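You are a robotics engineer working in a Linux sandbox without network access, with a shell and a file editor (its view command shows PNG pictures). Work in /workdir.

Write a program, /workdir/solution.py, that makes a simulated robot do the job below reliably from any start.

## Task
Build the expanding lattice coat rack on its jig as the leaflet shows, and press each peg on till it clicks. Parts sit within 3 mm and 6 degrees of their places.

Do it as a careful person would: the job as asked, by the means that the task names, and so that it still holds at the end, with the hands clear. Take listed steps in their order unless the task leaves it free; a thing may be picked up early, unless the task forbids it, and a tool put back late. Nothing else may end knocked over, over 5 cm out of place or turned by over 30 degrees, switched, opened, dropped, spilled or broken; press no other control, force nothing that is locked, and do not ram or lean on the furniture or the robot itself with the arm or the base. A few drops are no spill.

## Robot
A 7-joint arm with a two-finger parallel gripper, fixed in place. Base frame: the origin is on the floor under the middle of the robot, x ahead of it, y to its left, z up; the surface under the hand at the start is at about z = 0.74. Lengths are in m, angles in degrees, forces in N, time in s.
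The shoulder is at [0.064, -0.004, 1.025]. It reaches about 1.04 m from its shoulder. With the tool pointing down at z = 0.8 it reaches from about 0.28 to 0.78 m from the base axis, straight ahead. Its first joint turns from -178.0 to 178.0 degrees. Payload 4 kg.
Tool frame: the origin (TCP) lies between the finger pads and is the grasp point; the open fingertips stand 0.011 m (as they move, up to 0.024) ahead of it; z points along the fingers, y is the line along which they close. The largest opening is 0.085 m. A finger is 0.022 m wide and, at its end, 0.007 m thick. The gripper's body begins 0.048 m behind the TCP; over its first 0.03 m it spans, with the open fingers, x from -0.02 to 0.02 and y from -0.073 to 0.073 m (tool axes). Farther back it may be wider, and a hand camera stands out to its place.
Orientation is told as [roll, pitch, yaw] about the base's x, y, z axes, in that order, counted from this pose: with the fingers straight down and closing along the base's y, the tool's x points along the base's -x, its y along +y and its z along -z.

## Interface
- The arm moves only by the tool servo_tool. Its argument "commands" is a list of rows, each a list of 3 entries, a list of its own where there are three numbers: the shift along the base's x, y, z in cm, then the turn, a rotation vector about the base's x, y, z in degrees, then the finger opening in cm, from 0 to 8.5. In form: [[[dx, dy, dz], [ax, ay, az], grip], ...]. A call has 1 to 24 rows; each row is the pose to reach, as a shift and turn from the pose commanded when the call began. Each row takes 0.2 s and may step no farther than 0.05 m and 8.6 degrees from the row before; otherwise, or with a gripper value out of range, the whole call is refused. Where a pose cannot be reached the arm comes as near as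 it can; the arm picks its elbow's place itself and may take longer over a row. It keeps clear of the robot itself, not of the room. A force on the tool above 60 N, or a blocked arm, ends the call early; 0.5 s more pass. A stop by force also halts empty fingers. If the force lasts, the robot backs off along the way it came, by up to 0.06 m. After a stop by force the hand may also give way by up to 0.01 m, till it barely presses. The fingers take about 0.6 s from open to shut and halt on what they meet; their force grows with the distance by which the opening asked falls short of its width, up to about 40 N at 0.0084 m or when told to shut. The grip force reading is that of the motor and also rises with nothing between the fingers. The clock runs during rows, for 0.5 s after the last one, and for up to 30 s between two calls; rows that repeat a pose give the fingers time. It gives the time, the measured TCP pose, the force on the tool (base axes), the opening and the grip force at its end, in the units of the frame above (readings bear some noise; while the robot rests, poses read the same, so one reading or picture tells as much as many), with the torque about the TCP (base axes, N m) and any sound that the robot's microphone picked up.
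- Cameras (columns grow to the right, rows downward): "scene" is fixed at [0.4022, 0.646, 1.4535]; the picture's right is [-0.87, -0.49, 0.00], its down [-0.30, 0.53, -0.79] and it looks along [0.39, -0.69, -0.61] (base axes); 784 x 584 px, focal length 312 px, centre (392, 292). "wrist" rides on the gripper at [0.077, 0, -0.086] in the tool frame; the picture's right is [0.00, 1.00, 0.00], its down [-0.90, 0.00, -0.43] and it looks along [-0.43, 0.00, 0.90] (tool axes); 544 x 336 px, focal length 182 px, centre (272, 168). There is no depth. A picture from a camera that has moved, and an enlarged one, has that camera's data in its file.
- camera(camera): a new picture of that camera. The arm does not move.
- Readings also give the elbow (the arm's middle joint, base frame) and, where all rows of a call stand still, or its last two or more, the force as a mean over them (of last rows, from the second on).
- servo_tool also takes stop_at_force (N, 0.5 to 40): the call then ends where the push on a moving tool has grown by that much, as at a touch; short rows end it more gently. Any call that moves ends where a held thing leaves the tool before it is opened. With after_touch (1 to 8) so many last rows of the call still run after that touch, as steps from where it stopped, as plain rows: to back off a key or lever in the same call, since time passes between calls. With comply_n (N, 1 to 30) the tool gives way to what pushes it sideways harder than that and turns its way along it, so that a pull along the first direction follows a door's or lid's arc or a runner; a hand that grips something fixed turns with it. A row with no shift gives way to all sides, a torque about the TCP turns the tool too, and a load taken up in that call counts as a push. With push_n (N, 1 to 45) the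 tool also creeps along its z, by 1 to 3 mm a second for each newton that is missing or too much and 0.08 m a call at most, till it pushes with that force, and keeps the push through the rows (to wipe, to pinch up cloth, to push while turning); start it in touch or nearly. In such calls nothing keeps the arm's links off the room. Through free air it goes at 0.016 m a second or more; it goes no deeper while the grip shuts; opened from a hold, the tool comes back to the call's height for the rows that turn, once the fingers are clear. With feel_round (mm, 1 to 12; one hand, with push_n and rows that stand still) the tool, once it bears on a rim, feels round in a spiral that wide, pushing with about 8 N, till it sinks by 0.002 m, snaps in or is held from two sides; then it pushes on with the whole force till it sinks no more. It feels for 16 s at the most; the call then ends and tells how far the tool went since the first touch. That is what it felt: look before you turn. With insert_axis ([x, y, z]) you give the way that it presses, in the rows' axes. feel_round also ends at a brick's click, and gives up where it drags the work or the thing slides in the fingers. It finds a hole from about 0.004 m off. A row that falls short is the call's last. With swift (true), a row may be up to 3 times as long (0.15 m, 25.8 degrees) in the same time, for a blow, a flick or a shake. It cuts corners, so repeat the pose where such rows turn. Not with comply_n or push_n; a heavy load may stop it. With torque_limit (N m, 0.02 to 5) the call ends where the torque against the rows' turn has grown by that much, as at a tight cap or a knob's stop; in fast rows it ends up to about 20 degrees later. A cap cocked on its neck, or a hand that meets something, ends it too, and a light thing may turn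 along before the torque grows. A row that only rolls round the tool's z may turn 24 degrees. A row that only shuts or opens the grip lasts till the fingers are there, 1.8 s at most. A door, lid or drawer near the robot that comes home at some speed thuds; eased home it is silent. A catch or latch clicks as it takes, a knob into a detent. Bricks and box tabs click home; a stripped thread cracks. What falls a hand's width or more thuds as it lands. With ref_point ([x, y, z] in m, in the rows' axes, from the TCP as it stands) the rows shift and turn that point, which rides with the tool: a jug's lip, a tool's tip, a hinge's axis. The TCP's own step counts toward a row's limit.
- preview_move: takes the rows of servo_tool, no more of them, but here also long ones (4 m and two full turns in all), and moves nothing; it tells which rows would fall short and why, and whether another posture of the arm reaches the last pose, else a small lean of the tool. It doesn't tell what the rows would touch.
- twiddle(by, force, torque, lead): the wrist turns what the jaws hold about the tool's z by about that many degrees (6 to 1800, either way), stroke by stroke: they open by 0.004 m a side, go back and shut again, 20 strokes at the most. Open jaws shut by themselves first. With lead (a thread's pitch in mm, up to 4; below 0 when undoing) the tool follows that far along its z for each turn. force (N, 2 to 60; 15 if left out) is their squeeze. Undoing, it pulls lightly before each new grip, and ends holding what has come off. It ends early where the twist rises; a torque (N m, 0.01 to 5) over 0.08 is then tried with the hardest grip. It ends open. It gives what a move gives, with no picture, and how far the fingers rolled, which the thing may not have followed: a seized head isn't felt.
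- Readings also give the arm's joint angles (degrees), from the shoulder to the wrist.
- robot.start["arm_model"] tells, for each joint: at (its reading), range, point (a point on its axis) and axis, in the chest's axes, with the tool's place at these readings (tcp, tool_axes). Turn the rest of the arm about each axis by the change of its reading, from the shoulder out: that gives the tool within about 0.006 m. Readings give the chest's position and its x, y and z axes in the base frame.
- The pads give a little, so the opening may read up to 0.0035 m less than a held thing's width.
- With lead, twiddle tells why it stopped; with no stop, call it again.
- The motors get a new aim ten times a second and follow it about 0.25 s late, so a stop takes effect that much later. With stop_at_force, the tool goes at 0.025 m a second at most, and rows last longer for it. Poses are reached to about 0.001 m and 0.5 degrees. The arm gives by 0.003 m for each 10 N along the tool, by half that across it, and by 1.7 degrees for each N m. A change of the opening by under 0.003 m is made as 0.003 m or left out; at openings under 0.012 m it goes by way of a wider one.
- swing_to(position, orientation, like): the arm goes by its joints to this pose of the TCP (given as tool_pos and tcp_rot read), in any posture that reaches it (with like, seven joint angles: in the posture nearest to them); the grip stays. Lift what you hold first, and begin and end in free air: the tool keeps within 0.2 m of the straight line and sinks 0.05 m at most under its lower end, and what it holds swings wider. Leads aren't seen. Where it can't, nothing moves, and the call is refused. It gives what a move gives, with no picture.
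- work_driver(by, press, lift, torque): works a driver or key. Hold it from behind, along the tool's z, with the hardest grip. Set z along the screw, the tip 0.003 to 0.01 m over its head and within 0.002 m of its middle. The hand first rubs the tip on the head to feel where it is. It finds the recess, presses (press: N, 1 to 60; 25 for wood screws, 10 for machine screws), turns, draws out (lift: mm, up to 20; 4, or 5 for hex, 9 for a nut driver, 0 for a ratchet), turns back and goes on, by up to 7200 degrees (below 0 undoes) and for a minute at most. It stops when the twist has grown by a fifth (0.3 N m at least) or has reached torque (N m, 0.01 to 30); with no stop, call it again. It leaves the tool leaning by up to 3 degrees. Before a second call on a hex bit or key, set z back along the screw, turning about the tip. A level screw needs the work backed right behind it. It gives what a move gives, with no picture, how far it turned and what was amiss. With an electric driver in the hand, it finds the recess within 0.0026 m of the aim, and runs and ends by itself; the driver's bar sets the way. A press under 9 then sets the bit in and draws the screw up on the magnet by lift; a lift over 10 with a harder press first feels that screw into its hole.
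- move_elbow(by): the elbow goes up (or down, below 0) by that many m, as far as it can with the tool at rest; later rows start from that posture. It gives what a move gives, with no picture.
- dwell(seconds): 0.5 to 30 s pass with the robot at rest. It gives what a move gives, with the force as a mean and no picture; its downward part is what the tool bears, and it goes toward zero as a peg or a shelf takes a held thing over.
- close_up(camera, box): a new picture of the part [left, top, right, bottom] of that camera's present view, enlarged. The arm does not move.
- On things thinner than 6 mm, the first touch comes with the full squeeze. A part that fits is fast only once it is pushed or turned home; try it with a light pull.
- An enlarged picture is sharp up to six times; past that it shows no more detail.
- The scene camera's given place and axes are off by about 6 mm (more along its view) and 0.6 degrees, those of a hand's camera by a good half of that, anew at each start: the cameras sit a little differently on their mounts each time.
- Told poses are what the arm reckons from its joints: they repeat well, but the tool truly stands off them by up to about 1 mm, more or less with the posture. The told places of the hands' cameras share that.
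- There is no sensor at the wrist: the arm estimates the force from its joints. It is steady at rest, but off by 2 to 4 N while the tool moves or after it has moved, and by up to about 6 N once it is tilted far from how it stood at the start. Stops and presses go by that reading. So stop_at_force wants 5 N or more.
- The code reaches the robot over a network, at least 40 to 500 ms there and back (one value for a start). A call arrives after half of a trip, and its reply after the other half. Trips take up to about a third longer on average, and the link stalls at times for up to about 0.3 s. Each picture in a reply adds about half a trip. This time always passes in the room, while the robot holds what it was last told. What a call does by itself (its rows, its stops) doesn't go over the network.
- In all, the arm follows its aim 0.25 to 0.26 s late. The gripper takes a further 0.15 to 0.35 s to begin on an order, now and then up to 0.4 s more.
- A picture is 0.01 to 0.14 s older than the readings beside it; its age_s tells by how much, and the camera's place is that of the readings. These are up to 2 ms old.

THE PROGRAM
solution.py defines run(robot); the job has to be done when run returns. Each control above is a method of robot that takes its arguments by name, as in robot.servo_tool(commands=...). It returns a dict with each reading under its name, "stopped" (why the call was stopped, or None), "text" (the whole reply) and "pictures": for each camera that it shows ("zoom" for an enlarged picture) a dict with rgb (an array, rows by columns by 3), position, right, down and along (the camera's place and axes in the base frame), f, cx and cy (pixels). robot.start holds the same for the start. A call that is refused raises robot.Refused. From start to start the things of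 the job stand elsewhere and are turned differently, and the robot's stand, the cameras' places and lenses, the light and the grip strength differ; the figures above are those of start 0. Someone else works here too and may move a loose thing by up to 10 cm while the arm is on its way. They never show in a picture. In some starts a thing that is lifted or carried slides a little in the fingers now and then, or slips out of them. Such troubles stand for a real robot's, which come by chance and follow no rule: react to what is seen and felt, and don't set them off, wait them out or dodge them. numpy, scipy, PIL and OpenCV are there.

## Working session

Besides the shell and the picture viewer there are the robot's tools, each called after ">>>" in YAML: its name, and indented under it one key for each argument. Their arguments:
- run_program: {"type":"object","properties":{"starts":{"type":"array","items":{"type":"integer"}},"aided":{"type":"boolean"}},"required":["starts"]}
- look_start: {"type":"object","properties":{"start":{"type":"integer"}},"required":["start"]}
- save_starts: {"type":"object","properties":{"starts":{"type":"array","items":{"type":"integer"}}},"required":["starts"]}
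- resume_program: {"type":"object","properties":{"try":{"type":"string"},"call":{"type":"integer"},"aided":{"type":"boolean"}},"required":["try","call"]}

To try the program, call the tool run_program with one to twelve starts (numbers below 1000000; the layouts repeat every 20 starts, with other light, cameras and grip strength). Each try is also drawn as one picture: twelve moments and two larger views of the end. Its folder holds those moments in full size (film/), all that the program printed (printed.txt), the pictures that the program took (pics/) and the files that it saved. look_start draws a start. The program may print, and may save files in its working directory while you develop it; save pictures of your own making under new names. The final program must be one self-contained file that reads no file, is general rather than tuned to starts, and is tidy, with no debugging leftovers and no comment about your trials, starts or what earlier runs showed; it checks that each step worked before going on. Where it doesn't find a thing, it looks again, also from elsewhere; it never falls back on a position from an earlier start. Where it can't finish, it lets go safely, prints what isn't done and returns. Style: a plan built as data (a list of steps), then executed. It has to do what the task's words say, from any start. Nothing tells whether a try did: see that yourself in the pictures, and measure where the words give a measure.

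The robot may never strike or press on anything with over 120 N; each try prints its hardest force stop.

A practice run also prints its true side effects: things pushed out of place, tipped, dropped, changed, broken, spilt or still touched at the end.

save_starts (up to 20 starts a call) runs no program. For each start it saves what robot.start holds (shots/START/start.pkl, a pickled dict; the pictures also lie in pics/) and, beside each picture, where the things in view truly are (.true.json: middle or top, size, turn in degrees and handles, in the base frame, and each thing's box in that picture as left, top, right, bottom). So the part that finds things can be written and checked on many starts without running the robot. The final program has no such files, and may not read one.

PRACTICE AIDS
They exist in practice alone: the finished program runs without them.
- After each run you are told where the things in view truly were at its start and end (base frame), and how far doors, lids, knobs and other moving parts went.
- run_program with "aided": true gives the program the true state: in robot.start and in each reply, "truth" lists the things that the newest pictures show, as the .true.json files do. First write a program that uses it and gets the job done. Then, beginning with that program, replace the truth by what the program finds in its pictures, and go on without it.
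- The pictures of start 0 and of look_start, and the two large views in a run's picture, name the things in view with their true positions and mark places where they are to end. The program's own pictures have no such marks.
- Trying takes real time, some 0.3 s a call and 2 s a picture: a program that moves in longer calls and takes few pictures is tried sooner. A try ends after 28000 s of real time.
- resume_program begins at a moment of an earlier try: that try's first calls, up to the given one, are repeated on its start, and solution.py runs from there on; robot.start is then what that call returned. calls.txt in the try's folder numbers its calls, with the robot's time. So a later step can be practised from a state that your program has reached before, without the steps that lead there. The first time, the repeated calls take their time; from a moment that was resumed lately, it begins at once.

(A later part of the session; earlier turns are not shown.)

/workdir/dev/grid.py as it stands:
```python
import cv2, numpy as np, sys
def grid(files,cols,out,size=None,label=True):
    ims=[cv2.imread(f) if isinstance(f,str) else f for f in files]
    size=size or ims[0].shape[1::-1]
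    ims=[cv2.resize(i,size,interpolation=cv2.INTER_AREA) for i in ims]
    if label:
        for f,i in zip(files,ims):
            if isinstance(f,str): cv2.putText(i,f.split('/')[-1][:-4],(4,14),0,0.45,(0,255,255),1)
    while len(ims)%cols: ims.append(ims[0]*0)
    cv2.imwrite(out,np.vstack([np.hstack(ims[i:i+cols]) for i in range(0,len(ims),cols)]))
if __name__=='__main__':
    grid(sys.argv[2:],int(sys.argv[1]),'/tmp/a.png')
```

```bash
cd /workdir && cat src/30_vision.py src/40_finding.py
```

```text
# ---------------------------------------------------------------- pictures and edge fitting

def sample(image, pixels, method=cv2.INTER_LINEAR):
    """The image's values at a two-dimensional array of pixel positions."""
    grid = (pixels - 0.5).astype(np.float32)
    return cv2.remap(image, grid[..., 0], grid[..., 1], method, borderMode=cv2.BORDER_REPLICATE)


def edge_field(rgb, blur):
    """For each pixel, the doubled angle of the edge's normal as a vector; long where the edge is clear."""
    tones = np.log(np.maximum(rgb, 0) + 25)
    gx, gy = (cv2.Sobel(tones, -1, k, 1 - k) / 8 for k in (1, 0))
    xx, xy, yy = (cv2.GaussianBlur((a * b).sum(2), (0, 0), blur) for a, b in ((gx, gx), (gx, gy), (gy, gy)))
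    return np.dstack([xx - yy, 2 * xy]) / (xx + yy + 0.04 ** 2)[..., None]


def doubled(normals):
    x, y = normals[..., 0], normals[..., 1]
    return np.stack([x * x - y * y, 2 * x * y], -1)


JIG_TINT = np.array([1.086, 1.0, 0.789])


def materials(rgb):
    """Masks of what each colour could be."""
    tones = np.log(rgb + 6)
    red, yellow = tones[..., 0] - tones[..., 1], tones[..., 1] - tones[..., 2]
    return {"table": red < -0.15,
            "slat": (red > 0.2) & (yellow < 0.45) & (yellow > 0.17),
            "wood": (red > 0) & (red < 0.22) & (yellow > 0.33),
            "peg": (red > 0.07) & (yellow < 0.34) & (tones[..., 1] < 4.75),
            "pin": yellow > 0.58,
            "paper": (np.abs(red) < 0.08) & (np.abs(yellow - 0.06) < 0.09) & (tones[..., 1] > 4.6)}


def camera_pose(picture):
    axes = np.stack([picture[name] for name in ("right", "down", "along")], 1)
    return frame(picture["position"], Rotation.from_matrix(axes).as_matrix())


class View:
    """A picture of the wrist camera; fix is how the camera truly sits against its told place."""

    def __init__(self, picture, fix, gains, hand, opening):
        self.rgb = cv2.GaussianBlur(np.float32(picture["rgb"] * gains), (0, 0), 0.7)
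        self.told, self.hand = camera_pose(picture), hand
        self.f, self.middle = picture["f"], np.array([picture["cx"], picture["cy"]])
        self.extent = np.array(self.rgb.shape[1::-1])
        self.opening = opening
        self.fields = {}
        self.place(fix)

    def place(self, fix):
        self.pose = self.told @ fix
        self.eye, self.axes = self.pose[:3, 3], self.pose[:3, :3]

    def depth(self, points):
        return np.maximum((points - self.eye) @ self.axes[:, 2], 1e-3)

    def project(self, points):
        across = (points - self.eye) @ self.axes[:, :2]
        return self.middle + self.f * across / self.depth(points)[..., None]

    def at_level(self, pixels, z):
        """Where the pixels' rays meet the level z."""
        rays = (pixels - self.middle) / self.f @ self.axes[:, :2].T + self.axes[:, 2]
        return self.eye + rays * ((z - self.eye[2]) / np.minimum(rays[..., 2:], -0.05))

    def frames(self, points, margin=3):
        pixels = self.project(points)
        return ((pixels > margin) & (pixels < self.extent - margin)).all(-1)

    def sees(self, points):
        """Which points lie in the picture and not behind the hand."""
        local, eye = carry(inverse(self.hand), points), carry(inverse(self.hand), self.eye)
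        rays = eye - local
        rays[np.abs(rays) < 1e-9] = 1e-9
        free = self.frames(points)
        for low, high in hand_boxes(self.opening - 2.5 * MM):
            a, b = (low - local) / rays, (high - local) / rays
            free &= np.maximum(np.minimum(a, b).max(-1), 0) >= np.maximum(a, b).min(-1)
        return free

    def edge_pixels(self, points, tangents):
        """The edge points' pixels, and the edges' normals in the picture."""
        pixels = self.project(points)
        along = unit(self.project(points + 1e-4 * tangents) - pixels)
        return pixels, along[..., ::-1] * [1, -1]

    def seek_edges(self, pixels, normals, reach):
        """The distance along each normal to the nearest clear edge, and that edge's contrast."""
        steps = np.arange(-reach - 1.5, reach + 1.51, 0.5)
        line = pixels[:, None] + steps[:, None] * normals[:, None]
        aside = (normals[:, ::-1] * [1, -1])[:, None]
        profile = sum(sample(self.rgb, line + k * aside, cv2.INTER_CUBIC) for k in (-1, 0, 1)) / 3
        change = profile[:, 3:] - profile[:, :-3]
        slope = span(change)
        contrast = span(change / ((profile[:, 3:] + profile[:, :-3]) / 2 + 25))[:, 1:-1]
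        before, here, after = slope[:, :-2], slope[:, 1:-1], slope[:, 2:]
        places = steps[1:-4] + 0.75
        merit = (np.sqrt(contrast) * np.exp(-0.5 * (places / reach) ** 2)
                 * ((here >= before) & (here > after)))
        best = np.arange(len(pixels)), merit.argmax(1)
        bend = np.minimum(before[best] - 2 * here[best] + after[best], -1e-6)
        offsets = places[best[1]] + 0.25 * np.clip((before[best] - after[best]) / bend, -1, 1)
        return offsets, contrast[best] * (merit[best] > 0)

    def edge_agreement(self, points, tangents, blur):
        """From -1 to 1: how far the picture has edges at these points that run as the tangents do."""
        if blur not in self.fields:
            self.fields[blur] = edge_field(self.rgb, blur * self.f / self.depth(points).mean())
        pixels, normals = self.edge_pixels(points, tangents)
        cell = np.clip(pixels.astype(int), 0, self.extent - 1)
        return (self.fields[blur][cell[..., 1], cell[..., 0]] * doubled(normals)).sum(-1)


Fit = namedtuple("Fit", "pose support")
CLEAR_EDGE = 0.06


def visible(view, points, others):
    """Which points a view shows past the hand and past some parts."""
    seen = view.sees(points)
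    for other in others:
        back = inverse(other.pose)
        seen &= unhidden(other.shape, carry(back, points), carry(back, view.eye), 70 * MM)
    return seen


def visible_outline(view, shape, pose, others=(), floor=-np.inf, **spacing):
    """The edge points of a shape, and their directions, that a view shows (base frame)."""
    points, tangents = shape.outline(carry(inverse(pose), view.eye), **spacing)
    points, tangents = carry(pose, points), tangents @ pose[:3, :3].T
    seen = visible(view, points, others) & (points[:, 2] > floor)
    return points[seen], tangents[seen]


def tinted(view, part, others=()):
    """The share of a part that has its material's colour in a view."""
    points = carry(part.pose, part.shape.skin() * [0.7, 0.7, 1])
    points = points[visible(view, points, others)]
    if not len(points):
        return 0.0
    return materials(sample(view.rgb, view.project(points)[None]))[part.shape.material].mean()


def looks_right(views, part, support, others):
    """Whether a fitted outline has its part's colour. A standing pin may glint white; a full outline will do then."""
    share = max(tinted(view, part, others) for view in views)
    if part.shape is PIN and upright(part):
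        return share > 0.4 or support > 0.88
    return share > 0.72


def fit(views, shape, guess, slack, reach=2 * MM, others=(), floor=-np.inf):
    """Draws a shape onto the edges in the views.

    slack tells how far it may stray from the guess along and about its own axes (mm, degrees).
    The support is the share of its visible outline that lies on edges in the end.
    """
    stiffness = 1 / (np.array(slack) * np.repeat([MM, DEG], 3)) ** 2
    pose, support = guess, 0.0
    for distance in np.geomspace(reach, 0.4 * MM, 6):
        rows, offsets, clear, grains = [], [], [], []
        for view in views:
            points, tangents = visible_outline(view, shape, pose, others, floor)
            if len(points) < 6:
                continue
            pixels, normals = view.edge_pixels(points, tangents)
            scale = view.f / view.depth(points).mean()
            offset, contrast = view.seek_edges(pixels, normals, max(2.0, np.ceil(distance * scale)))
            own = carry(inverse(pose), points)
            moves = [view.project(carry(nudged(pose, step), own)) - pixels for step in 1e-5 * np.eye(6)]
            grain = max(0.8, 0.15 * MM * scale)
            rows.append(np.stack([(move * normals).sum(1) for move in moves], 1) / 1e-5 / grain)
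            offsets.append(offset / grain)
            clear.append(contrast > CLEAR_EDGE)
            grains.append(np.full(len(points), max(0.5, 0.4 * distance * scale / grain)))
        if not rows:
            return Fit(guess, 0.0)
        rows, offsets, clear, grains = map(np.concatenate, (rows, offsets, clear, grains))
        strayed = np.r_[pose[:3, 3] - guess[:3, 3], turn_between(guess, pose)].reshape(2, 3)
        strayed = (strayed @ pose[:3, :3]).ravel()
        step = np.zeros(6)
        for _ in range(6):
            weighted = rows.T * clear / (1 + ((offsets - rows @ step) / grains) ** 2)
            step = np.linalg.solve(weighted @ rows + np.diag(stiffness),
                                   weighted @ offsets - stiffness * strayed)
        pose = nudged(pose, step)
        support = np.mean(clear & (np.abs(offsets - rows @ step) < 0.7 + 0.8 * len(views)))
    return Fit(pose, support)


def rate(views, shape, poses, blur, others=(), floor=-np.inf):
    """A rough measure of how well each of some similar poses of a shape suits the views."""
    total, count = np.zeros(len(poses)), np.full(len(poses), 10.0)
    usual = poses[len(poses) // 2]
    onto = poses @ inverse(usual)
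    turned = onto[:, :3, :3].transpose(0, 2, 1)
    for view in views:
        points, tangents = visible_outline(view, shape, usual, others, floor, gap=shape.grain)
        if len(points):
            total += view.edge_agreement(points @ turned + onto[:, None, :3, 3], tangents @ turned, blur).sum(1)
            count += len(points)
    return total / count


def around(pose, pivot, *ranges):
    """A grid of poses about one; each range (limit, step) is in mm or degrees of the pivot's axes."""
    axes = [np.arange(-limit, limit + step / 2, step) for limit, step in (r or (0, 1) for r in ranges)]
    axes += [np.zeros(1)] * (6 - len(axes))
    steps = np.stack(np.meshgrid(*axes, indexing="ij"), -1).reshape(-1, 6)
    moves = np.tile(np.eye(4), (len(steps), 1, 1))
    moves[:, :3, :3] = Rotation.from_rotvec(steps[:, 3:] * DEG).as_matrix()
    moves[:, :3, 3] = steps[:, :3] * MM
    return pivot @ moves @ inverse(pivot) @ pose


class Plan:
    """A view redrawn from straight above, as if all lay at the level z."""

    def __init__(self, view, z, cell=1 * MM, limit=0.45):
        corners = view.at_level(view.extent * np.array([[0, 0], [0, 1], [1, 0], [1, 1]]), z)[:, :2]
        self.low = np.maximum(corners.min(0), view.eye[:2] - limit)
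        high = np.minimum(corners.max(0), view.eye[:2] + limit)
        self.cell, self.z = cell, z
        self.points = self.spot(np.moveaxis(np.indices(((high - self.low) / cell).astype(int)), 0, -1))
        self.rgb = sample(view.rgb, view.project(self.points))
        coarse = view.sees(self.points[::4, ::4]).astype(np.uint8)
        coarse = cv2.erode(coarse, np.ones((3, 3)))
        self.valid = np.kron(coarse, np.ones((4, 4), bool))[:self.rgb.shape[0], :self.rgb.shape[1]] > 0
        self.view = view

    def spot(self, index):
        """The place of a (row, column)."""
        flat = self.low + np.asarray(index) * self.cell
        return np.concatenate([flat, np.full_like(flat[..., :1], self.z)], -1)

    def disc(self, outer, inner=-1.0):
        """A filter that averages over a disc or a ring."""
        half = int(outer / self.cell)
        radius = np.hypot(*np.mgrid[-half:half + 1, -half:half + 1]) * self.cell
        mask = ((radius <= outer) & (radius > inner)).astype(np.float32)
        return mask / mask.sum()

    def peaks(self, score, least, apart, most=40):
        """The rows and columns of the score's highest local peaks."""
        size = 2 * int(apart / self.cell) + 1
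        tops = np.argwhere((score >= cv2.dilate(score, np.ones((size, size)))) & (score > least) & self.valid)
        return tops[np.argsort(-score[tuple(tops.T)])[:most]]

    def covered(self, parts, margin):
        """A mask of the cells that these parts hide from the view."""
        mask = np.zeros(self.valid.shape, np.uint8)
        for part in parts:
            shadow = self.view.at_level(self.view.project(carry(part.pose, part.shape.skin())), self.z)
            cells = np.round((shadow[:, :2] - self.low) / self.cell).astype(np.int32)
            cv2.fillConvexPoly(mask, cv2.convexHull(cells[:, ::-1].copy()), 1)
        return cv2.dilate(mask, (self.disc(margin) > 0).astype(np.uint8)) > 0


# ---------------------------------------------------------------- finding the jig

def find_jig(view, z):
    """The jig's rough pose: seven dark spots in the lattice's pattern. None if they aren't seen."""
    plan = Plan(view, z)
    light = np.log(plan.rgb[..., 1] + 6)
    darker = cv2.filter2D(light, -1, plan.disc(16 * MM, 11 * MM)) - cv2.filter2D(light, -1, plan.disc(7 * MM))
    spots = plan.spot(plan.peaks(darker, 0.25, 15 * MM, most=120))
    if len(spots) < len(SOCKETS):
        return None
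    tree, pattern = cKDTree(spots), np.array(list(SOCKETS.values()))
    best, least = None, 3 * MM
    for a, b in combinations(spots, 2):
        scale = span(b - a) / (4 * STEP)
        if abs(scale - 1) < 0.06:
            yaw = (heading(b - a) % np.pi) - np.pi / 2
            pose = frame((a + b) / 2, spin(yaw * EZ))
            miss = tree.query(carry(pose, pattern * scale))[0].max()
            if miss < least:
                best, least = frame(view.eye + (pose[:3, 3] - view.eye) / scale, pose[:3, :3]), miss
    return best


def calibrate(views, jig, fix):
    """Finds the jig's pose and the camera's true seat together, from the sockets in many views."""
    rim, tangents = SOCKET.outline(None)
    for reach in (5, 3, 2):
        sightings = []
        for view in views:
            view.place(fix)
            for centre in SOCKETS.values():
                points = carry(jig, centre + rim)
                if not view.sees(points).all():
                    continue
                found = fit([view], SOCKET, jig @ frame(centre), (5, 5, 0.01, 0.01, 0.01, 0.01), reach * MM)
                if found.support > 0.8:
                    pixels, normals = view.edge_pixels(carry(found.pose, rim), tangents @ jig[:3, :3].T)
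                    offsets, _ = view.seek_edges(pixels, normals, 2)
                    sightings.append((view, centre + rim, pixels + normals * offsets[:, None], normals))
        if len(sightings) < 2 * len(views):
            return None

        def misses(x, sightings=sightings, jig=jig, fix=fix):
            seat, pose = nudged(fix, x[:6]), nudged(jig, x[6:])
            errors = [seat[:3, 3] / (8 * MM), turn_between(np.eye(4), seat) / DEG]
            for view, points, pixels, normals in sightings:
                view.place(seat)
                errors.append(((view.project(carry(pose, points)) - pixels) * normals).sum(1))
            return np.concatenate(errors)

        solved = least_squares(misses, np.zeros(12), loss="soft_l1", f_scale=0.3, x_scale=1e-3)
        fix, jig = nudged(fix, solved.x[:6]), nudged(jig, solved.x[6:])
    return (jig, fix) if np.median(np.abs(solved.fun)) < 0.5 else None


def find_leaflet(view, jig):
    """Points all over the leaflet that stands behind the jig: paper inside its rim, none outside. Or None."""
    paper = cv2.blur(np.float32(materials(view.rgb)["paper"]), (2, 2))
    half, slope = LEAFLET_WIDTH / 2, spin(LEAFLET_LEAN * EY)

    def rim(inset):
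        foot = [(0, y, inset) for y in np.linspace(-half, half, 21)[1:-1]]
        sides = [(0, side * (half - inset), z) for side in (1, -1) for z in np.linspace(0.01, 0.12, 8)]
        return np.array(foot + sides) @ slope.T

    pose = jig @ frame((2 * JIG_HALF[0], 0, -JIG_THICKNESS))
    for inset, ranges in ((12 * MM, ((120, 6), (150, 10), (30, 2))), (5 * MM, ((8, 2), (12, 2), (2, 0.5)))):
        poses = around(pose, pose, *ranges[:2], None, None, None, ranges[2])
        scores = np.zeros(len(poses))
        for chunk in np.array_split(np.arange(len(poses)), 10):
            inside, outside = (rim(way) @ poses[chunk, :3, :3].transpose(0, 2, 1) + poses[chunk, None, :3, 3]
                               for way in (inset, -inset))
            scores[chunk] = (sample(paper, view.project(inside)) - sample(paper, view.project(outside))).mean(1)
        pose = poses[scores.argmax()]
    dbg('leaflet', show(pose), scores.max())
    if scores.max() < 0.5:
        return None
    face = np.mgrid[0:0:1j, -half:half:45j, 0:LEAFLET_SLANT:31j].reshape(3, -1).T @ slope.T
    return carry(pose, np.vstack([face] + [face[np.abs(face[:, 1]) > 0.9 * half] * [1, 1, low] for low in (0.3, 0.6)]))


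def find_side(view, z, side):
    """The y at which the table ends on the left (side 1) or on the right (side -1), or as far as it is seen."""
    plan = Plan(view, z, cell=2 * MM)
    table = (materials(plan.rgb)["table"] & plan.valid).astype(np.uint8)
    table = cv2.morphologyEx(table, cv2.MORPH_OPEN, np.ones((5, 5))) > 0
    outmost = np.where(table, side * plan.points[..., 1], -np.inf).max(1)
    return side * np.percentile(outmost[table.any(1)], 60) if table.any() else view.eye[1]


# ---------------------------------------------------------------- finding the parts

def stencil(shape, pose, cell):
    """Filters for a shape's edges, its inside and the spots just past its ends, seen from above."""
    half = int((shape.half.max() + 12 * MM) / cell)
    points, tangents = shape.outline(carry(inverse(pose), EZ), 1 * MM)
    cells = np.round(carry(pose, points)[:, :2] / cell).astype(int) + half
    edges = np.zeros((2 * half + 1, 2 * half + 1, 2), np.float32)
    np.add.at(edges, tuple(cells.T), doubled(unit((tangents @ pose[:3, :3].T)[:, :2]) * [1, -1]) / len(points))
    grid = np.moveaxis(np.indices(edges.shape[:2]) - half, 0, -1) * cell
    grid = np.dstack([grid, np.zeros(grid.shape[:2])])
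    inside = shape.holds(carry(inverse(pose), grid))
    tip = (shape.half.max() + 8 * MM) * length_of(Part(shape, pose))
    past = (span(grid - tip) < 3.5 * MM) | (span(grid + tip) < 3.5 * MM)
    return edges, inside / inside.sum(), 2 * past / max(past.sum(), 1)


def spot_parts(view, shape, standing, level, known=()):
    """Where a view seems to show parts of a shape that stand or lie on about that level, the likeliest first."""
    is_slat = isinstance(shape, Slat)
    if standing:
        height = {PIN: 4.9 * MM, PEG: 51 * MM}[shape]
        families = [[frame(-height * EZ)]]
    else:
        height = 8 * MM
        yaws, pitches = (np.arange(-90, 90, 2.5), (0,)) if is_slat else (range(0, 360, 10), (0, 30, -30))
        families = [[laid(shape, np.zeros(3), yaw * DEG, pitch * DEG) for yaw in yaws] for pitch in pitches]
    plan = Plan(view, level + height, cell=1.5 * MM if is_slat else 0.8 * MM)
    fresh = (plan.valid & ~plan.covered(known, 1.5 * MM)).astype(np.float32)
    field = edge_field(plan.rgb, 1.2) * fresh[..., None]
    tint = materials(plan.rgb)[shape.material] * fresh

    def through(image, kernel):
        return cv2.filter2D(image, -1, kernel, borderType=cv2.BORDER_CONSTANT)

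    def likeness(pose):
        edges, inside, past = stencil(shape, pose, plan.cell)
        agreement = through(field[..., 0], edges[..., 0]) + through(field[..., 1], edges[..., 1])
        share = through(tint, inside)
        if is_slat:
            share -= 0.8 * through(tint + ~plan.valid, past)
        return np.maximum(agreement, 0) * np.maximum(share, 0.3 * standing) ** (0.5 if standing or is_slat else 1)

    sightings = []
    for poses in families:
        scores = [likeness(pose) for pose in poses]
        best, which = np.max(scores, 0), np.argmax(scores, 0)
        sightings += [(best[tuple(top)], Part(shape, shifted(poses[which[tuple(top)]], plan.spot(top))))
                      for top in plan.peaks(best, 0.12, 12 * MM)]
    return [part for _, part in sorted(sightings, key=lambda pair: -pair[0])[:16]]


def attitudes(part):
    """Lists of the pitches and rolls that a part may have, the likelier lists first."""
    if isinstance(part.shape, Slat):
        return [[(0, 0), (6, 0), (-6, 0), (0, 30), (0, -30)],
                list(product((0, 6, -6, 12, -12, 20, -20, 28, -28), (0, 25, -25, 50, -50, 90)))]
    if upright(part):
        return [[(90, 0)]]
    return [[(0, 0), (-8, 0)], [(pitch, 0) for pitch in range(-60, 70, 12)]]


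def pin_down(views, part, depth, others=()):
    """The exact pose of a part that the last view shows about there, give or take depth along its ray."""
    shape, middle = part.shape, middle_of(part)
    yaw = 0.0 if upright(part) else heading(length_of(part))
    ray = unit(views[-1].eye - middle)
    aside = unit(np.cross(ray, compass(yaw)))
    pivot = frame(middle, np.stack([np.cross(aside, ray), aside, ray], 1))
    is_slat = isinstance(shape, Slat)
    turn = None if upright(part) else (1.5, 1.5) if is_slat else (6, 6)
    slack = (3, 3, 3, 10, 5, 2) if is_slat else (3, 3, 3, 0.1, 0.1, 0.01) if upright(part) else (3, 3, 3, 5, 5, 0.01)
    best = Fit(part.pose, 0.0)
    for tier in attitudes(part):
        rated = []
        for pitch, roll in tier:
            poses = around(laid(shape, middle, yaw, pitch * DEG, roll * DEG), pivot,
                           (4.5, 1.5), (3, 1), (depth / MM, 2), None, None, turn)
            scores = rate(views, shape, poses, 0.6 * MM, others)
            rated.append((scores.max(), poses[scores.argmax()]))
        for _, pose in sorted(rated, key=lambda pair: -pair[0])[:4]:
            found = fit(views, shape, pose, slack, others=others)
            found = fit(views, shape, found.pose, slack, 1 * MM, others)
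            best = max(best, found, key=lambda one: one.support)
        if best.support > 0.85:
            break
    return best


def recognise(views, part, level, others):
    """The part as it truly stands or lies near where it is thought to be, or None if the views don't show it."""
    shape, middle = part.shape, middle_of(part)

    def guesses():
        yield part
        for standing in sorted(shape.MAY_STAND, key=lambda standing: standing != upright(part)):
            sightings = spot_parts(views[-1], shape, standing, part.pose[2, 3] if upright(part) else level, others)
            yield from [one for one in sightings if span((middle_of(one) - middle)[:2]) < 35 * MM][:4]

    best, least = None, 0.65
    for guess in guesses():
        found = pin_down(views, guess, 24 * MM, others)
        seen = Part(shape, found.pose)
        dbg('  located', shape.name, show(found.pose), 0, found.support, tinted(views[-1], seen, others))
        if found.support > least and looks_right(views, seen, found.support, others):
            best, least = seen, found.support
        if least > 0.86:
            break
    return best
```

```bash
cd /workdir && cat src/50_arm.py src/60_grasps.py; cat dev/tail.py dev/off.py dev/ed.py dev/build.py
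```

```text
# ---------------------------------------------------------------- the arm

class Trouble(Exception):
    """A step didn't go as it should."""


class Arm:
    """Moves the hand to poses in the base frame, and takes pictures with its camera."""
    LEVEL = np.diag([-1.0, 1.0, -1.0])

    def __init__(self, robot):
        self.robot = robot
        self.opening = WIDE_OPEN
        self.clicks = 0
        self.fix, self.gains = np.eye(4), np.ones(3)
        self.lens = robot.start["pictures"]["wrist"]
        self.note(robot.start)
        self.aim = self.pose

    def note(self, reply):
        axes = Rotation.from_euler("xyz", reply["tcp_rot"], degrees=True).as_matrix()
        self.pose = frame(reply["tool_pos"], axes @ self.LEVEL)
        self.width, self.force = reply["width"], np.array(reply["force"])
        self.joints = np.array(reply["joint angles"])
        self.clicks += any(sound in str(reply.get("heard")) for sound in ("snap", "click"))
        return reply

    def swing(self, pose, like):
        angles = Rotation.from_matrix(pose[:3, :3] @ self.LEVEL).as_euler("xyz", degrees=True)
        self.note(self.robot.swing_to(position=pose[:3, 3].tolist(), orientation=angles.tolist(), like=like))
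        self.aim = self.pose

    def send(self, poses, **options):
        """Runs one row for each pose; tells whether a force that was to stop them did."""
        rows = [[((pose - self.aim)[:3, 3] * 100).tolist(), (turn_between(self.aim, pose) / DEG).tolist(),
                 float(self.opening * 100)] for pose in poses]
        reply = self.note(self.robot.servo_tool(commands=rows, **options))
        stopped = reply["stopped"]
        short = "out of reach" in reply["text"] and span((self.pose - poses[-1])[:3, 3]) > 3 * MM
        self.aim = self.pose if stopped or short else poses[-1]
        if short:
            raise Trouble("the arm falls short")
        if stopped and ("stop_at_force" not in options or "left the tool" in stopped):
            raise Trouble(f"the arm stopped: {stopped}")
        return bool(stopped)

    def go(self, pose, pace=40 * MM, rest=0):
        """Goes straight to a pose through free air, and rests there for some rows."""
        poses = between(self.aim, pose, pace) + [pose] * rest
        for first in range(0, len(poses), 20):
            self.send(poses[first:first + 20])
        if rest and span((self.pose - pose)[:3, 3]) > 0.7 * MM:
            self.aim = self.pose

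    def feel(self, pose, force, pace=5 * MM):
        """Goes toward a pose till it meets a force, and tells whether it did."""
        return self.send(between(self.aim, pose, pace)[:24], stop_at_force=force)

    def grip(self, opening):
        self.opening = opening
        self.send([self.aim] * 2)

    def balance(self, view, points):
        """Sets the colour gains so that the jig's top, at these points, has its known tint."""
        tint = np.median(sample(view.rgb, view.project(points[view.sees(points)])[None])[0], axis=0)
        self.gains = self.gains * JIG_TINT * tint[1] / tint

    def look(self, points=None):
        """A picture of the wrist camera, enlarged to show just these points if any are given."""
        if points is None:
            return View(self.robot.camera(camera="wrist")["pictures"]["wrist"], self.fix, self.gains, self.pose, self.width)
        lens = self.lens
        extent = np.array(lens["rgb"].shape[1::-1])
        local = carry(inverse(self.pose @ MOUNT @ self.fix), points)
        pixels = lens["f"] * local[:, :2] / np.maximum(local[:, 2:], 0.02) + [lens["cx"], lens["cy"]]
        pixels = np.clip(pixels, 0, extent)
        half = extent * np.clip((np.ptp(pixels, axis=0) / extent).max(), 1 / 6, 1) / 2
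        if half[0] > 0.46 * extent[0]:
            return self.look()
        middle = np.clip((pixels.min(0) + pixels.max(0)) / 2, half, extent - half)
        reply = self.robot.close_up(camera="wrist", box=np.r_[middle - half, middle + half].tolist())
        return View(reply["pictures"]["zoom"], self.fix, self.gains, self.pose, self.width)


def pitch_of(hand):
    return np.arcsin(hand[2, 0])


def vantages(point, distance, asides, awkward=lambda pitch: abs(pitch - 6 * DEG)):
    """Hand poses within reach from which the camera looks down on a point past the fingers, the best first."""
    for scale, aside, pitch in product((1, 1.3, 1.6, 2), asides, sorted(np.arange(-30, 50, 5) * DEG, key=awkward)):
        pose = hand_pose((0, 0, 0), pitch=pitch)
        ray = pose[:3, :3] @ spin(-6.5 * DEG * EY) @ EZ
        pose = shifted(pose, point + scale * distance * (aside * EY - ray) - carry(pose, MOUNT[:3, 3]))
        if within_reach(pose, 5 * MM):
            yield pose


def bearing_down(hand, depth):
    """The aim at which the hand bears down where it is; under load the arm gives upward and outward."""
    return shifted(hand, -depth * (EZ + 0.36 * unit(hand[:3, 3] * [1, 1, 0])))


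# ---------------------------------------------------------------- grasps and room for the hand

Grasp = namedtuple("Grasp", "pose width held")
CAMERA_AND_WRIST = np.array([[(20, -25, -125), (105, 25, -72)], [(-48, -48, -330), (48, 48, -140)]]) * MM
CORNERS = np.array(list(product((0, 1), repeat=3)))


def hand_body(opening, load=None):
    """Boxes round the whole hand and round what it holds, in the tool's frame."""
    boxes = [hand_boxes(opening), CAMERA_AND_WRIST]
    if load:
        skin = carry(load.pose, load.shape.skin())
        boxes.append([[skin.min(0), skin.max(0)]])
    return np.concatenate(boxes)


def corners(pose, boxes):
    return carry(pose, boxes[:, CORNERS, np.arange(3)])


def lowest(pose, boxes):
    return corners(pose, boxes)[..., 2].min()


def room(pose, boxes, points, floor):
    """The least distance from boxes that ride with a pose to some points and to the floor, up to 25 mm."""
    least = 25 * MM
    for (low, high), ends in zip(boxes, corners(pose, boxes)):
        near = points[points[:, 2] > ends[:, 2].min() - least]
        local = carry(inverse(pose), near[((near > ends.min(0) - least) & (near < ends.max(0) + least)).all(1)])
        gaps = span(np.maximum(np.maximum(low - local, local - high), 0))
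        least = min(gaps.min(initial=least), ends[:, 2].min() - floor)
        if least <= 0:
            break
    return least


def skins(parts):
    return np.vstack([np.empty((0, 3))] + [carry(part.pose, part.shape.skin()) for part in parts])


def low_obstacles(view, part, table):
    """Points on top of the rails, holders and other slats that a view shows round a part."""
    plan = Plan(view, table + RAIL_HEIGHT, cell=1.5 * MM)
    free = plan.valid & ~plan.covered([part], 2.5 * MM)
    masks = {name: cv2.morphologyEx((mask & free).astype(np.uint8), cv2.MORPH_OPEN, np.ones((3, 3)))
             for name, mask in materials(plan.rgb).items()}
    holders = cv2.morphologyEx(masks["wood"], cv2.MORPH_OPEN, np.ones((13, 13)))
    tops = ((masks["wood"], RAIL_HEIGHT), (holders, HOLDER_HEIGHT), (masks["slat"], 2 * RAIL_HEIGHT))
    return np.vstack([plan.points[mask > 0] + (height - RAIL_HEIGHT) * EZ for mask, height in tops])


def pinch(base, pitch, depth, width):
    """The hand pose that takes the base's origin between its pads, their lowest corner depth under it."""
    lean = abs(np.sin(pitch))
    across = min(2 * PAD_HALF, depth / max(lean, 1e-6))
    touch = np.array([np.sign(pitch) * (across / 2 - PAD_HALF), 0,
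                      tip_ahead(width) - (depth - across / 2 * lean) / np.cos(pitch)])
    return base @ hand_pose((0, 0, 0), pitch=pitch) @ frame(-touch)


def yaw_of(hand):
    return heading(np.cross(EZ, hand[:3, 1]))


def slat_grasps(part):
    """Grasps across a slat's width. The hand may roll against the slat, to reach farther or to spare the wall."""
    slat = part.shape
    wide, thick = slat.WIDTH / 2, slat.THICKNESS / 2
    for flip, roll in product((0, np.pi), np.array([0, 7, -7, 14, -14, 21, -21]) * DEG):
        pose = part.pose @ frame(axes=spin(flip * EZ))
        along = pose[:3, 0]
        left = unit(np.cross(EZ, along))
        axes = np.stack([along, left, np.cross(along, left)], 1) @ spin(roll * EX)
        lean = np.arctan2(pose[:3, 1] @ axes[:, 2], pose[:3, 1] @ axes[:, 1])
        if abs(lean) < 4 * DEG:
            pose, lean = frame(pose[:3, 3], axes), 0.0
        sin, cos = abs(np.sin(lean)), abs(np.cos(lean))
        width, shoulder = 2 * (wide * cos + thick * sin), thick * cos - wide * sin
        depths = [min(abs(shoulder) + 4 * MM, wide * sin + thick * cos - 1.5 * MM)]
        depths += [4 * MM - shoulder] * (4 * MM - shoulder < depths[0] - 1 * MM).item()
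        coarse = 2 if roll else 1
        offsets = np.arange(0, slat.straight - 3 * MM, 6 * MM)[::coarse]
        for offset, pitch, (rank, depth) in product(np.r_[offsets, -offsets[1:]], np.arange(0, 56, 5)[::coarse] * DEG,
                                                    enumerate(depths)):
            hand = pinch(frame(pose[:3, 3] + offset * along, axes), pitch, depth, width)
            cost = (abs(offset) / (30 * MM) + pitch / (15 * DEG) + abs(heading(along)) / (180 * DEG)
                    + abs(roll) / (7 * DEG) + 4 * rank)
            yield cost, Grasp(hand, width, Part(slat, inverse(hand) @ pose))


def grasps_across(part, steep):
    """Grasps round a turned part; each grip is a height on the part and the pads' depth there, in mm."""
    shape, axis = part.shape, length_of(part)
    if upright(part):
        yaws, pitches, rolls = np.arange(-90, 91, 15) * DEG, np.arange(0, 31, 5), (0,)
        grips = {PIN: [(30, 9)], PEG: [(50.5, 10)]}[shape]
    else:
        yaws, rolls = heading(axis) + np.array([0, np.pi]), (0, 15, -15, 22, -22)
        pitches = (0, 15, -15, 30, -25, 40) + ((50, 55) if steep else ())
        grips = {PIN: [(25, 4.6), (20, 4.6), (31, 3.6), (3, 6), (3, 3)],
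                 PEG: [(50.5, 9), (9, 8), (50.5, 4), (9, 4)]}[shape]
    for yaw, pitch, roll, (rank, (height, depth)) in product(yaws, pitches, rolls, enumerate(grips)):
        width = 2 * shape.radius_at(height * MM)
        base = frame(carry(part.pose, height * MM * EZ), spin(yaw * EZ) @ spin(roll * DEG * EX))
        hand = pinch(base, pitch * DEG, depth * MM, width)
        forward = unit(np.cross(-hand[:3, 1], axis))
        pose = frame(part.pose[:3, 3], np.stack([forward, np.cross(axis, forward), axis], 1))
        cost = rank + abs(pitch) / 15 + abs(roll) / 5 + abs(yaw_of(hand)) / (60 * DEG)
        yield cost, Grasp(hand, width, Part(shape, inverse(hand) @ pose))


def grasps_endwise(part):
    """Grasps that take a lying turned part between its two ends."""
    shape, axis = part.shape, length_of(part)
    if abs(axis[2]) > np.sin(15 * DEG):
        return
    stances = [(pitch, 0) for pitch in (0, 15, -15, 30, 40, 50)] + [(0, 6), (0, -6)]
    depths = {PIN: (4.4, 3), PEG: (9, 4)}[shape]
    for side, (pitch, offset), (rank, depth) in product((1, -1), stances, enumerate(depths)):
        base = frame(middle_of(part), spin((heading(axis) + side * 90 * DEG) * EZ)) @ frame(offset * MM * EX)
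        hand = pinch(base, pitch * DEG, depth * MM, shape.length)
        cost = 5 + 2 * rank + abs(pitch) / 15 + abs(offset) / 6 + abs(yaw_of(hand)) / (60 * DEG)
        yield cost, Grasp(hand, shape.length, Part(shape, inverse(hand) @ part.pose))


def grasps(part, steep):
    """The ways to take a part that the arm reaches, the best first; steep allows a strongly leaning hand."""
    if isinstance(part.shape, Slat):
        ranked = slat_grasps(part)
    else:
        ranked = chain(grasps_across(part, steep), grasps_endwise(part))
    return [grasp for _, grasp in sorted(ranked, key=lambda pair: pair[0]) if workable(grasp.pose)]


def resting(grasp, spot, standing):
    """The hand pose that holds a part over a spot, upright or lying along the table's edge. Or None."""
    ahead, across, down = length_of(grasp.held)
    yaw = np.copysign(90 * DEG, yaw_of(grasp.pose))
    if standing:
        pitch = np.arctan2(ahead, -down)
        if isinstance(grasp.held.shape, Slat) or abs(across) > 0.5 or abs(pitch) > 46 * DEG:
            return None
    elif abs(across) > 0.7:
        yaw = pitch = 0.0
    else:
        pitch = np.clip(np.arctan2(down * np.sign(ahead), abs(ahead)), -45 * DEG, 58 * DEG)
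    hand = hand_pose((0, 0, 0), yaw, pitch)
    return shifted(hand, spot - carry(hand, middle_of(grasp.held)))


def drags(part, points, goal):
    """Pairs of hand poses between which the shut fingertips could drag a lying part, the most promising first.

    A drag should lead past these points, away from them and toward the goal.
    """
    shape, skin, middle = part.shape, skins([part]), middle_of(part)
    is_slat = isinstance(shape, Slat)
    crest = middle + shape.half[2] * EZ if is_slat else skin[skin[:, 2] > skin[:, 2].max() - 0.3 * MM].mean(0)
    ledges = points[(points[:, 2] > skin[:, 2].min() + 3 * MM) & (span(points - middle) < 0.2)]
    sides = carry(inverse(part.pose), np.vstack([ledges - down * MM * EZ for down in (0, 4, 8)]))
    nearest = cKDTree(np.vstack([ledges[:, :2], [np.full(2, 9.0)]]))
    axis = unit(length_of(part) * [1, 1, 0])
    ranked = []
    for way, length in product(compass(heading(axis) + np.arange(0, 360, 30) * DEG), (20, 40, 70)):
        rolling = 0 if is_slat else way - (way @ axis) * axis
        if span(np.atleast_1d(rolling)) * length > 21:
            continue
        shift = (way - rolling / 2) * length * MM
        snags = max(shape.holds(sides - share * shift @ part.pose[:3, :3]).sum() for share in np.linspace(0, 1, 8))
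        clear = np.minimum(nearest.query((skin + shift)[:, :2])[0], 20 * MM).mean()
        cost = snags / 10 - clear / (3 * MM) + span(middle + shift - goal) / (30 * MM)
        for turn, pitch in product((0, 30, -30, 60, -60, 90, -90), (0, 15, 30, 45)):
            start = pinch(frame(crest, spin((heading(crest) + turn * DEG) * EZ)), pitch * DEG, 0, 0)
            ranked.append((cost + abs(turn) / 200 + pitch / 30, start, shifted(start, way * length * MM)))
    return [ends for _, *ends in sorted(ranked, key=lambda entry: entry[0]) if all(map(workable, ends))]


def workable(hand):
    """Whether the arm can take this pose and lift the hand from it."""
    return abs(yaw_of(hand)) < 112 * DEG and within_reach(hand) and within_reach(shifted(hand, 75 * MM * EZ))

# ---- dev logging (not part of the final program)
import pickle as _pickle, time as _time
_LOG = []
class _Spy:
    def __init__(self, robot):
        self._r = robot; self.start = robot.start; self.Refused = robot.Refused; self.n = 0; self.truth = robot.start.get('truth'); self.t = 0
    def __getattr__(self, name):
        def call(**kw):
            r = getattr(self._r, name)(**kw); self.n += 1
            if r.get('truth'): self.truth = r['truth']
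            self.last = r
            self.t = r.get('time_s', self.t)
            q = {k: v for k, v in r.items() if k != 'pictures'}
            q['pictures'] = {c: {k: (v if k != 'rgb' else cv2.imencode('.png', np.asarray(v))[1]) for k, v in p.items()} for c, p in r['pictures'].items()}
            _LOG.append((self.n, name, kw, q))
            extra = [l for l in r['text'].split('\n') if any(w in l for w in ('sound', 'heard', 'left the', 'fell short', 'falls short', 'blocked', 'above 60', 'reach'))]
            if extra: dbg('!!', ' | '.join(extra)[:200])
            return r
        return call
_SPY = None
import builtins as _b
_OUT = open('dbg.txt', 'w')
def dbg(*a, when=True):
    if not when: return
    np.set_printoptions(precision=1, suppress=True, linewidth=200)
    _b.print(f'[{_SPY.n} {_SPY.t:.0f}s]', *[round(float(x), 2) if isinstance(x, (float, np.floating)) else x for x in a], file=_OUT, flush=True)
def print(*a):
    dbg('##', *a); _b.print(f'[{_SPY.n}]', *[str(x)[:150] for x in a])
import warnings; warnings.filterwarnings('ignore', message='Gimbal')
def show(pose):
    return np.r_[pose[:3, 3] * 1000, Rotation.from_matrix(pose[:3, :3]).as_euler('xyz', degrees=True)]
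_SNAP = {}
_SH = {s.name: s for s in (PIN, PEG, LONG, SHORT)}
def _snap(b, name):
    a = b.arm
    _SNAP[_SPY.n] = dict(upset=name == 'take_stock', jig=b.jig, table=b.table, loose=[(p.shape.name, p.pose) for p in b.loose], fitted=[PLAN.index(s) for s in b.done], leaflet=b.leaflet, sides=list(b.sides), clicks=a.clicks,
        load=b.load and (b.load.shape.name, b.load.pose), fix=a.fix, gains=a.gains, aim=a.aim, opening=a.opening, lens={k: a.lens[k] for k in ('f', 'cx', 'cy')})
def _restore(b, d):
    a = b.arm
    b.set_jig(d['jig']); b.loose = [Part(_SH[n], p) for n, p in d['loose']]
    b.done = {PLAN[k] for k in d['fitted']}; b.leaflet = d.get('leaflet', b.leaflet); a.clicks = d.get('clicks', 0); b.sides = d.get('sides', [-.534,.483])
    b.load = d['load'] and Part(_SH[d['load'][0]], d['load'][1])
    a.fix, a.gains, a.aim, a.opening = d['fix'], d['gains'], d['aim'], d['opening']
def _wrap(name):
    old = getattr(Builder, name)
    def new(self, *a, **k):
        _snap(self, name); return old(self, *a, **k)
    setattr(Builder, name, new)
for _n in ('fit', 'press', 'take_stock'): _wrap(_n)
if '_STATE' in globals():
    def _ready(self):
        _restore(self, _STATE)
        if _STATE.get('upset'): self.take_stock(next(step for step in PLAN if step not in self.done))
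    Builder.get_ready = _ready
_run = run
def run(robot):
    global _SPY
    _SPY = _Spy(robot)
    if '_STATE' in globals():
        _SPY.n = _STATE['n']; _SPY.start = dict(robot.start, pictures={'wrist': dict(_STATE['lens'], rgb=np.zeros((336, 544, 3)))})
        if 'tool_pos' not in _SPY.start: _SPY.start.update(_STATE['reading'], force=[0, 0, 0], **{'joint angles': [0, 25, 0, 90, 0, 65, 0]})
    try:
        _run(_SPY)
    finally:
        _pickle.dump((robot.start, _LOG), open('log.pkl', 'wb')); _pickle.dump(_SNAP, open('snap.pkl', 'wb'))
import sys, glob; sys.path.insert(0,'/workdir/dev')
import lg
from grid import grid
import numpy as np
np.set_printoptions(precision=2,suppress=True,linewidth=200)
exec(''.join(open(f).read() for f in sorted(glob.glob('/workdir/src/*.py'))))
def dbg(*a,when=True): when and print(*[round(float(x),2) if isinstance(x,(float,np.floating)) else x for x in a])
def show(pose): return np.r_[pose[:3, 3] * 1000, Rotation.from_matrix(pose[:3, :3]).as_euler('xyz', degrees=True)]
def unshow(v): return frame(np.array(v[:3])*MM, Rotation.from_euler('xyz',v[3:],degrees=True).as_matrix())
def views_of(run,fix):
    start,L=lg.load(run);w=.085;out={};hand=np.eye(4)
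    for n,name,kw,q in L:
        w=q.get('width',w)
        if 'tool_pos' in q: hand=frame(q['tool_pos'],Rotation.from_euler('xyz',q['tcp_rot'],degrees=True).as_matrix()@np.diag([-1.,1,-1]))
        if q['pictures']: out[n]=View(lg.pic(q),fix,np.ones(3),hand,w)
    return out
def draw(view,parts,gamma=.8,**kw):
    im=(255*(np.clip(view.rgb[:,:,::-1],0,255)/255.)**gamma).astype('u1').copy()
    for sh,pose in parts:
        P,t=visible_outline(view,sh,pose,**kw)
        for q in view.project(P): cv2.circle(im,tuple(((q-.5)*16).astype(int)),12,(0,255,0),-1,cv2.LINE_AA,4)
    return im

def state(run,n=None):
    import pickle
    S=pickle.load(open(glob.glob(f'/workdir/runs/*{run}*')[-1]+'/snap.pkl','rb'));k=max([k for k in S if n is None or k<=n] or [min(S)]);return S[k]

class FakeRobot:
    Refused=RuntimeError
    start=dict(pictures={'wrist':{}},tool_pos=[.5,0,1],tcp_rot=[0,0,180],width=.085,force=[0,0,0],**{'joint angles':[0]*7})
SH={s.name:s for s in (PIN,PEG,LONG,SHORT)}
def builder(run,n):
    d=state(run,n); b=Builder(FakeRobot); a=b.arm
    b.set_jig(d['jig']); b.loose=[Part(SH[k],p) for k,p in d['loose']]; b.done={PLAN[k] for k in d['fitted']}; b.leaflet=d['leaflet']; b.sides=d.get('sides',[-.534,.483])
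    a.fix,a.gains,a.aim,a.opening=d['fix'],d['gains'],d['aim'],d['opening']
    V=views_of(run,a.fix)
    for v in V.values(): v.rgb=np.float32(v.rgb*a.gains)
    return b,V
def located(run,n):
    import re
    l=[l for l in open(glob.glob(f'/workdir/runs/*{run}*')[-1]+'/dbg.txt') if l.startswith(f'[{n} ') and 'located' in l][-1]
    m=re.search(r'located (.*) \[(.*)\]',l); return Part(SH[m[1]],unshow([float(x) for x in m[2].split()]))
def sub(path, old, new, count=1):
    path='/workdir/src/'+[f for f in __import__('os').listdir('/workdir/src') if f.startswith(str(path))][0]
    s=open(path).read(); assert old in s, (path, old); open(path,'w').write(s.replace(old,new,count))
def cut(n,a,b,new):
    import os
    p='/workdir/src/'+[f for f in os.listdir('/workdir/src') if f.startswith(str(n))][0]
    s=open(p).read(); i=s.index(a); j=s.index(b,i); open(p,'w').write(s[:i]+new+s[j:])
"""build.py final | dev [extra.py ...] | resume RUN CALL [extra.py ...]"""
import glob, sys, re, pickle
src=''.join(open(f).read() for f in sorted(glob.glob('/workdir/src/*.py')))
if sys.argv[1]=='final':
    src=re.sub(r'^ *dbg\(.*\n','',src,flags=re.M).rstrip()+'\n'
else:
    extra=sys.argv[2:]
    if sys.argv[1]=='resume':
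        d=glob.glob(f'/workdir/runs/*{sys.argv[2]}*')[-1];n=int(sys.argv[3]);extra=sys.argv[4:]
        snaps=pickle.load(open(d+'/snap.pkl','rb'))
        if n not in snaps: sys.exit(f'snapshots at {list(snaps)}')
        q=[q for k,_,_,q in pickle.load(open(d+'/log.pkl','rb'))[1] if k<=n and 'tool_pos' in q]
        st=dict(snaps[n],n=n,reading={k:q[-1][k] for k in ('tool_pos','tcp_rot','width')} if q else {})
        src+=f'\nimport pickle as _p\n_STATE=_p.loads({pickle.dumps(st)!r})\n'
    src+=''.join(open(f).read() for f in extra)+open('/workdir/dev/tail.py').read()
compile(src,'solution.py','exec')
open('/workdir/solution.py','w').write(src)
```

```bash
cd /workdir && ls runs | tail -8; for s in 4 6 19 10 11 13; do echo "== $s"; grep -h '##' runs/018_start$s/dbg.txt | cut -c1-170 | head -24; done
```

```text
017_start5
017_start6
018_start10
018_start11
018_start13
018_start19
018_start4
018_start6
== 4
[64 162s] ## Trying to fit the pin at far right: the arm stopped: stopped in row 6: the held thing left the tool; the commanded pose is now the measured one.
[208 381s] ## Trying to fit the pin at left: the arm stopped: stopped in row 5: the held thing left the tool; the commanded pose is now the measured one.
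[383 665s] ## Trying to fit the short slat at right - far right: the short slat isn't properly between the fingers.
[391 676s] ## Trying to fit the short slat at right - far right: the short slat isn't where it was.
[416 736s] ## Trying to fit the short slat at right - far right: the fingers met something beside the short slat.
[429 757s] ## Trying to fit the short slat at right - far right: the fingers met something beside the short slat.
[442 778s] ## Trying to fit the short slat at right - far right: the fingers met something beside the short slat.
[459 808s] ## Trying to fit the short slat at right - far right: the short slat isn't where it was.
[474 853s] ## Trying to fit the short slat at right - far right: the fingers met something beside the short slat.
[535 960s] ## Trying to fit the peg at right: the peg isn't on its seat.
[596 1056s] ## Trying to fit the peg at near right: the peg isn't on its seat.
[617 1084s] ## Trying to fit the peg at near right: the peg sits too askew in the fingers.
[646 1163s] ## Trying to fit the pin at far left: the fingers met something beside the pin.
[652 1172s] ## Trying to fit the pin at far left: there is no room to grasp the pin.
[664 1202s] ## Trying to fit the pin at far left: the fingers met something beside the pin.
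[670 1210s] ## Trying to fit the pin at far left: the pin isn't where it was.
[678 1231s] ## Trying to fit the pin at far left: there is no room to grasp the pin.
[692 1265s] ## Trying to fit the pin at far left: the pin isn't properly between the fingers.
[699 1276s] ## Trying to fit the pin at far left: the pin isn't where it was.
[709 1298s] ## Trying to fit the pin at far left: the pin isn't where it was.
[717 1314s] ## Trying to fit the pin at far left: the pin isn't where it was.
[750 1417s] ## Trying to fit the pin at far left: the pin isn't properly between the fingers.
[756 1425s] ## Trying to fit the pin at far left: the pin isn't where it was.
[770 1465s] ## Trying to fit the pin at far left: there is no room to grasp the pin.
== 6
[318 447s] ## Trying to fit the peg at right: the peg isn't on its seat.
[378 521s] ## Trying to fit the peg at near right: the peg isn't on its seat.
[399 546s] ## Trying to fit the peg at near right: the peg sits too askew in the fingers.
[445 678s] ## Trying to fit the pin at far left: no pin is in sight.
[475 774s] ## Trying to fit the pin at far left: no pin is in sight.
[505 875s] ## Trying to fit the pin at far left: no pin is in sight.
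[535 972s] ## Trying to fit the pin at far left: no pin is in sight.
[565 1073s] ## Trying to fit the pin at far left: no pin is in sight.
[595 1163s] ## Trying to fit the pin at far left: no pin is in sight.
[625 1254s] ## Trying to fit the pin at far left: no pin is in sight.
[655 1328s] ## Trying to fit the pin at far left: no pin is in sight.
[685 1413s] ## Trying to fit the pin at far left: no pin is in sight.
[715 1496s] ## Trying to fit the pin at far left: no pin is in sight.
[745 1584s] ## Trying to fit the pin at far left: no pin is in sight.
[775 1668s] ## Trying to fit the pin at far left: no pin is in sight.
[775 1668s] ## Giving up: too many tries to fit the pin at far left.
[776 1674s] ## Not done: fit the pin at far left; fit the pin at left; fit the short slat at left - far left; fit the long slat at near right - middle - far left; fit the
== 19
[328 555s] ## Trying to fit the short slat at right - far right: the short slat isn't properly between the fingers.
[446 788s] ## Trying to fit the peg at near right: the peg isn't on its seat.
[467 807s] ## Trying to fit the peg at near right: the peg sits too askew in the fingers.
[513 935s] ## Trying to fit the pin at far left: no pin is in sight.
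[543 1032s] ## Trying to fit the pin at far left: no pin is in sight.
[573 1125s] ## Trying to fit the pin at far left: no pin is in sight.
[603 1210s] ## Trying to fit the pin at far left: no pin is in sight.
[633 1289s] ## Trying to fit the pin at far left: no pin is in sight.
[663 1368s] ## Trying to fit the pin at far left: no pin is in sight.
[693 1452s] ## Trying to fit the pin at far left: no pin is in sight.
[723 1536s] ## Trying to fit the pin at far left: no pin is in sight.
[753 1622s] ## Trying to fit the pin at far left: no pin is in sight.
[783 1705s] ## Trying to fit the pin at far left: no pin is in sight.
[813 1791s] ## Trying to fit the pin at far left: no pin is in sight.
[843 1878s] ## Trying to fit the pin at far left: no pin is in sight.
[843 1878s] ## Giving up: too many tries to fit the pin at far left.
[844 1884s] ## Not done: fit the pin at far left; fit the pin at left; fit the short slat at left - far left; fit the long slat at near right - middle - far left; fit the
== 10
[213 343s] ## Trying to fit the short slat at near right - right: the short slat isn't properly between the fingers.
[390 593s] ## Trying to fit the peg at near right: the peg isn't on its seat.
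[413 633s] ## Trying to fit the peg at near right: the peg sits too askew in the fingers.
[417 640s] ## Putting it down by feel: the peg can't be made out in the fingers.
[459 779s] ## Trying to fit the pin at far left: no pin is in sight.
[489 888s] ## Trying to fit the pin at far left: no pin is in sight.
[519 999s] ## Trying to fit the pin at far left: no pin is in sight.
[549 1102s] ## Trying to fit the pin at far left: no pin is in sight.
[579 1203s] ## Trying to fit the pin at far left: no pin is in sight.
[609 1288s] ## Trying to fit the pin at far left: no pin is in sight.
[639 1382s] ## Trying to fit the pin at far left: no pin is in sight.
[669 1472s] ## Trying to fit the pin at far left: no pin is in sight.
[699 1568s] ## Trying to fit the pin at far left: no pin is in sight.
[729 1660s] ## Trying to fit the pin at far left: no pin is in sight.
[759 1757s] ## Trying to fit the pin at far left: no pin is in sight.
[789 1856s] ## Trying to fit the pin at far left: no pin is in sight.
[789 1856s] ## Giving up: too many tries to fit the pin at far left.
[790 1862s] ## Not done: fit the pin at far left; fit the pin at left; fit the short slat at left - far left; fit the long slat at near right - middle - far left; fit the
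== 11
[368 568s] ## Trying to fit the peg at near right: the peg isn't on its seat.
[491 748s] ## The rack is built and every peg has clicked.
== 13
[285 459s] ## Trying to fit the peg at right: the peg isn't where it was.
[453 792s] ## Trying to fit the peg at near left: the peg isn't where it was.
[491 859s] ## Trying to fit the peg at left: the peg has moved.
[497 869s] ## Trying to fit the peg at left: there is no free way for the hand.
[503 889s] ## Trying to fit the peg at left: the peg isn't where it was.
[543 949s] ## Not done: press the peg at near left.
```

```bash
cd /workdir && cat dev/lg.py; grep -c leant runs/018_start*/calls.txt; grep -h "in place" runs/018_start*/dbg.txt | grep peg | awk '{print $(NF-2), $NF}' | sort -k2 -n | head -20
```

```text
import pickle, numpy as np, cv2, sys, glob
sys.path.insert(0,'/workdir/dev')
from grid import grid
def load(run):
    d=glob.glob(f'/workdir/runs/*{run}*')[-1]
    start,L=pickle.load(open(d+'/log.pkl','rb'))
    return start,L
def pic(q):
    p=dict(list(q['pictures'].values())[0]);p['rgb']=cv2.imdecode(p['rgb'],1);return p
def sheet(run,ns,cols=3,size=(544,336),gamma=.8):
    start,L=load(run);ims=[]
    for n,name,kw,q in L:
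        if n in ns and q['pictures']:
            im=(255*(pic(q)['rgb'][:,:,::-1]/255.)**gamma).astype('u1').copy();cv2.putText(im,str(n),(4,20),0,.7,(0,255,255),2);ims.append(im)
    grid(ims,cols,'/tmp/a.png',size=size)
def calls(run,a,b):
    start,L=load(run)
    for n,name,kw,q in L:
        if a<=n<=b:
            if 'tool_pos' in q: print(n,name,len(kw.get('commands',[])),{k:v for k,v in kw.items() if k!='commands'},np.round(np.array(kw['commands'][-1][0])*10,1) if 'commands' in kw else '',q['tool_pos'],q['tcp_rot'],q['force'],q['width'],q['gripper_force'],(q['stopped'] or '')[:60],q.get('sound',''))
            else: print(n,name)
if __name__=='__main__':
    if sys.argv[1]=='calls': calls(sys.argv[2],int(sys.argv[3]),int(sys.argv[4]))
    elif sys.argv[1]=='range': sheet(sys.argv[2],range(int(sys.argv[3]),int(sys.argv[4])+1),*([4,(408,252)] if len(sys.argv)>5 else []))
    else: sheet(sys.argv[2],[int(a) for a in sys.argv[3:]])
runs/018_start10/calls.txt:0
runs/018_start11/calls.txt:0
runs/018_start13/calls.txt:0
runs/018_start19/calls.txt:0
runs/018_start4/calls.txt:0
runs/018_start6/calls.txt:0
0.05 0.0
0.06 0.0
0.14 0.0
0.15 0.0
0.15 0.0
0.08 0.01
0.09 0.01
0.19 0.01
0.19 0.01
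0.02 0.02
0.09 0.02
0.19 0.02
0.19 0.02
0.1 0.04
0.12 0.06
0.14 0.06
0.14 0.06
0.13 0.07
0.16 0.07
0.09 0.1
```

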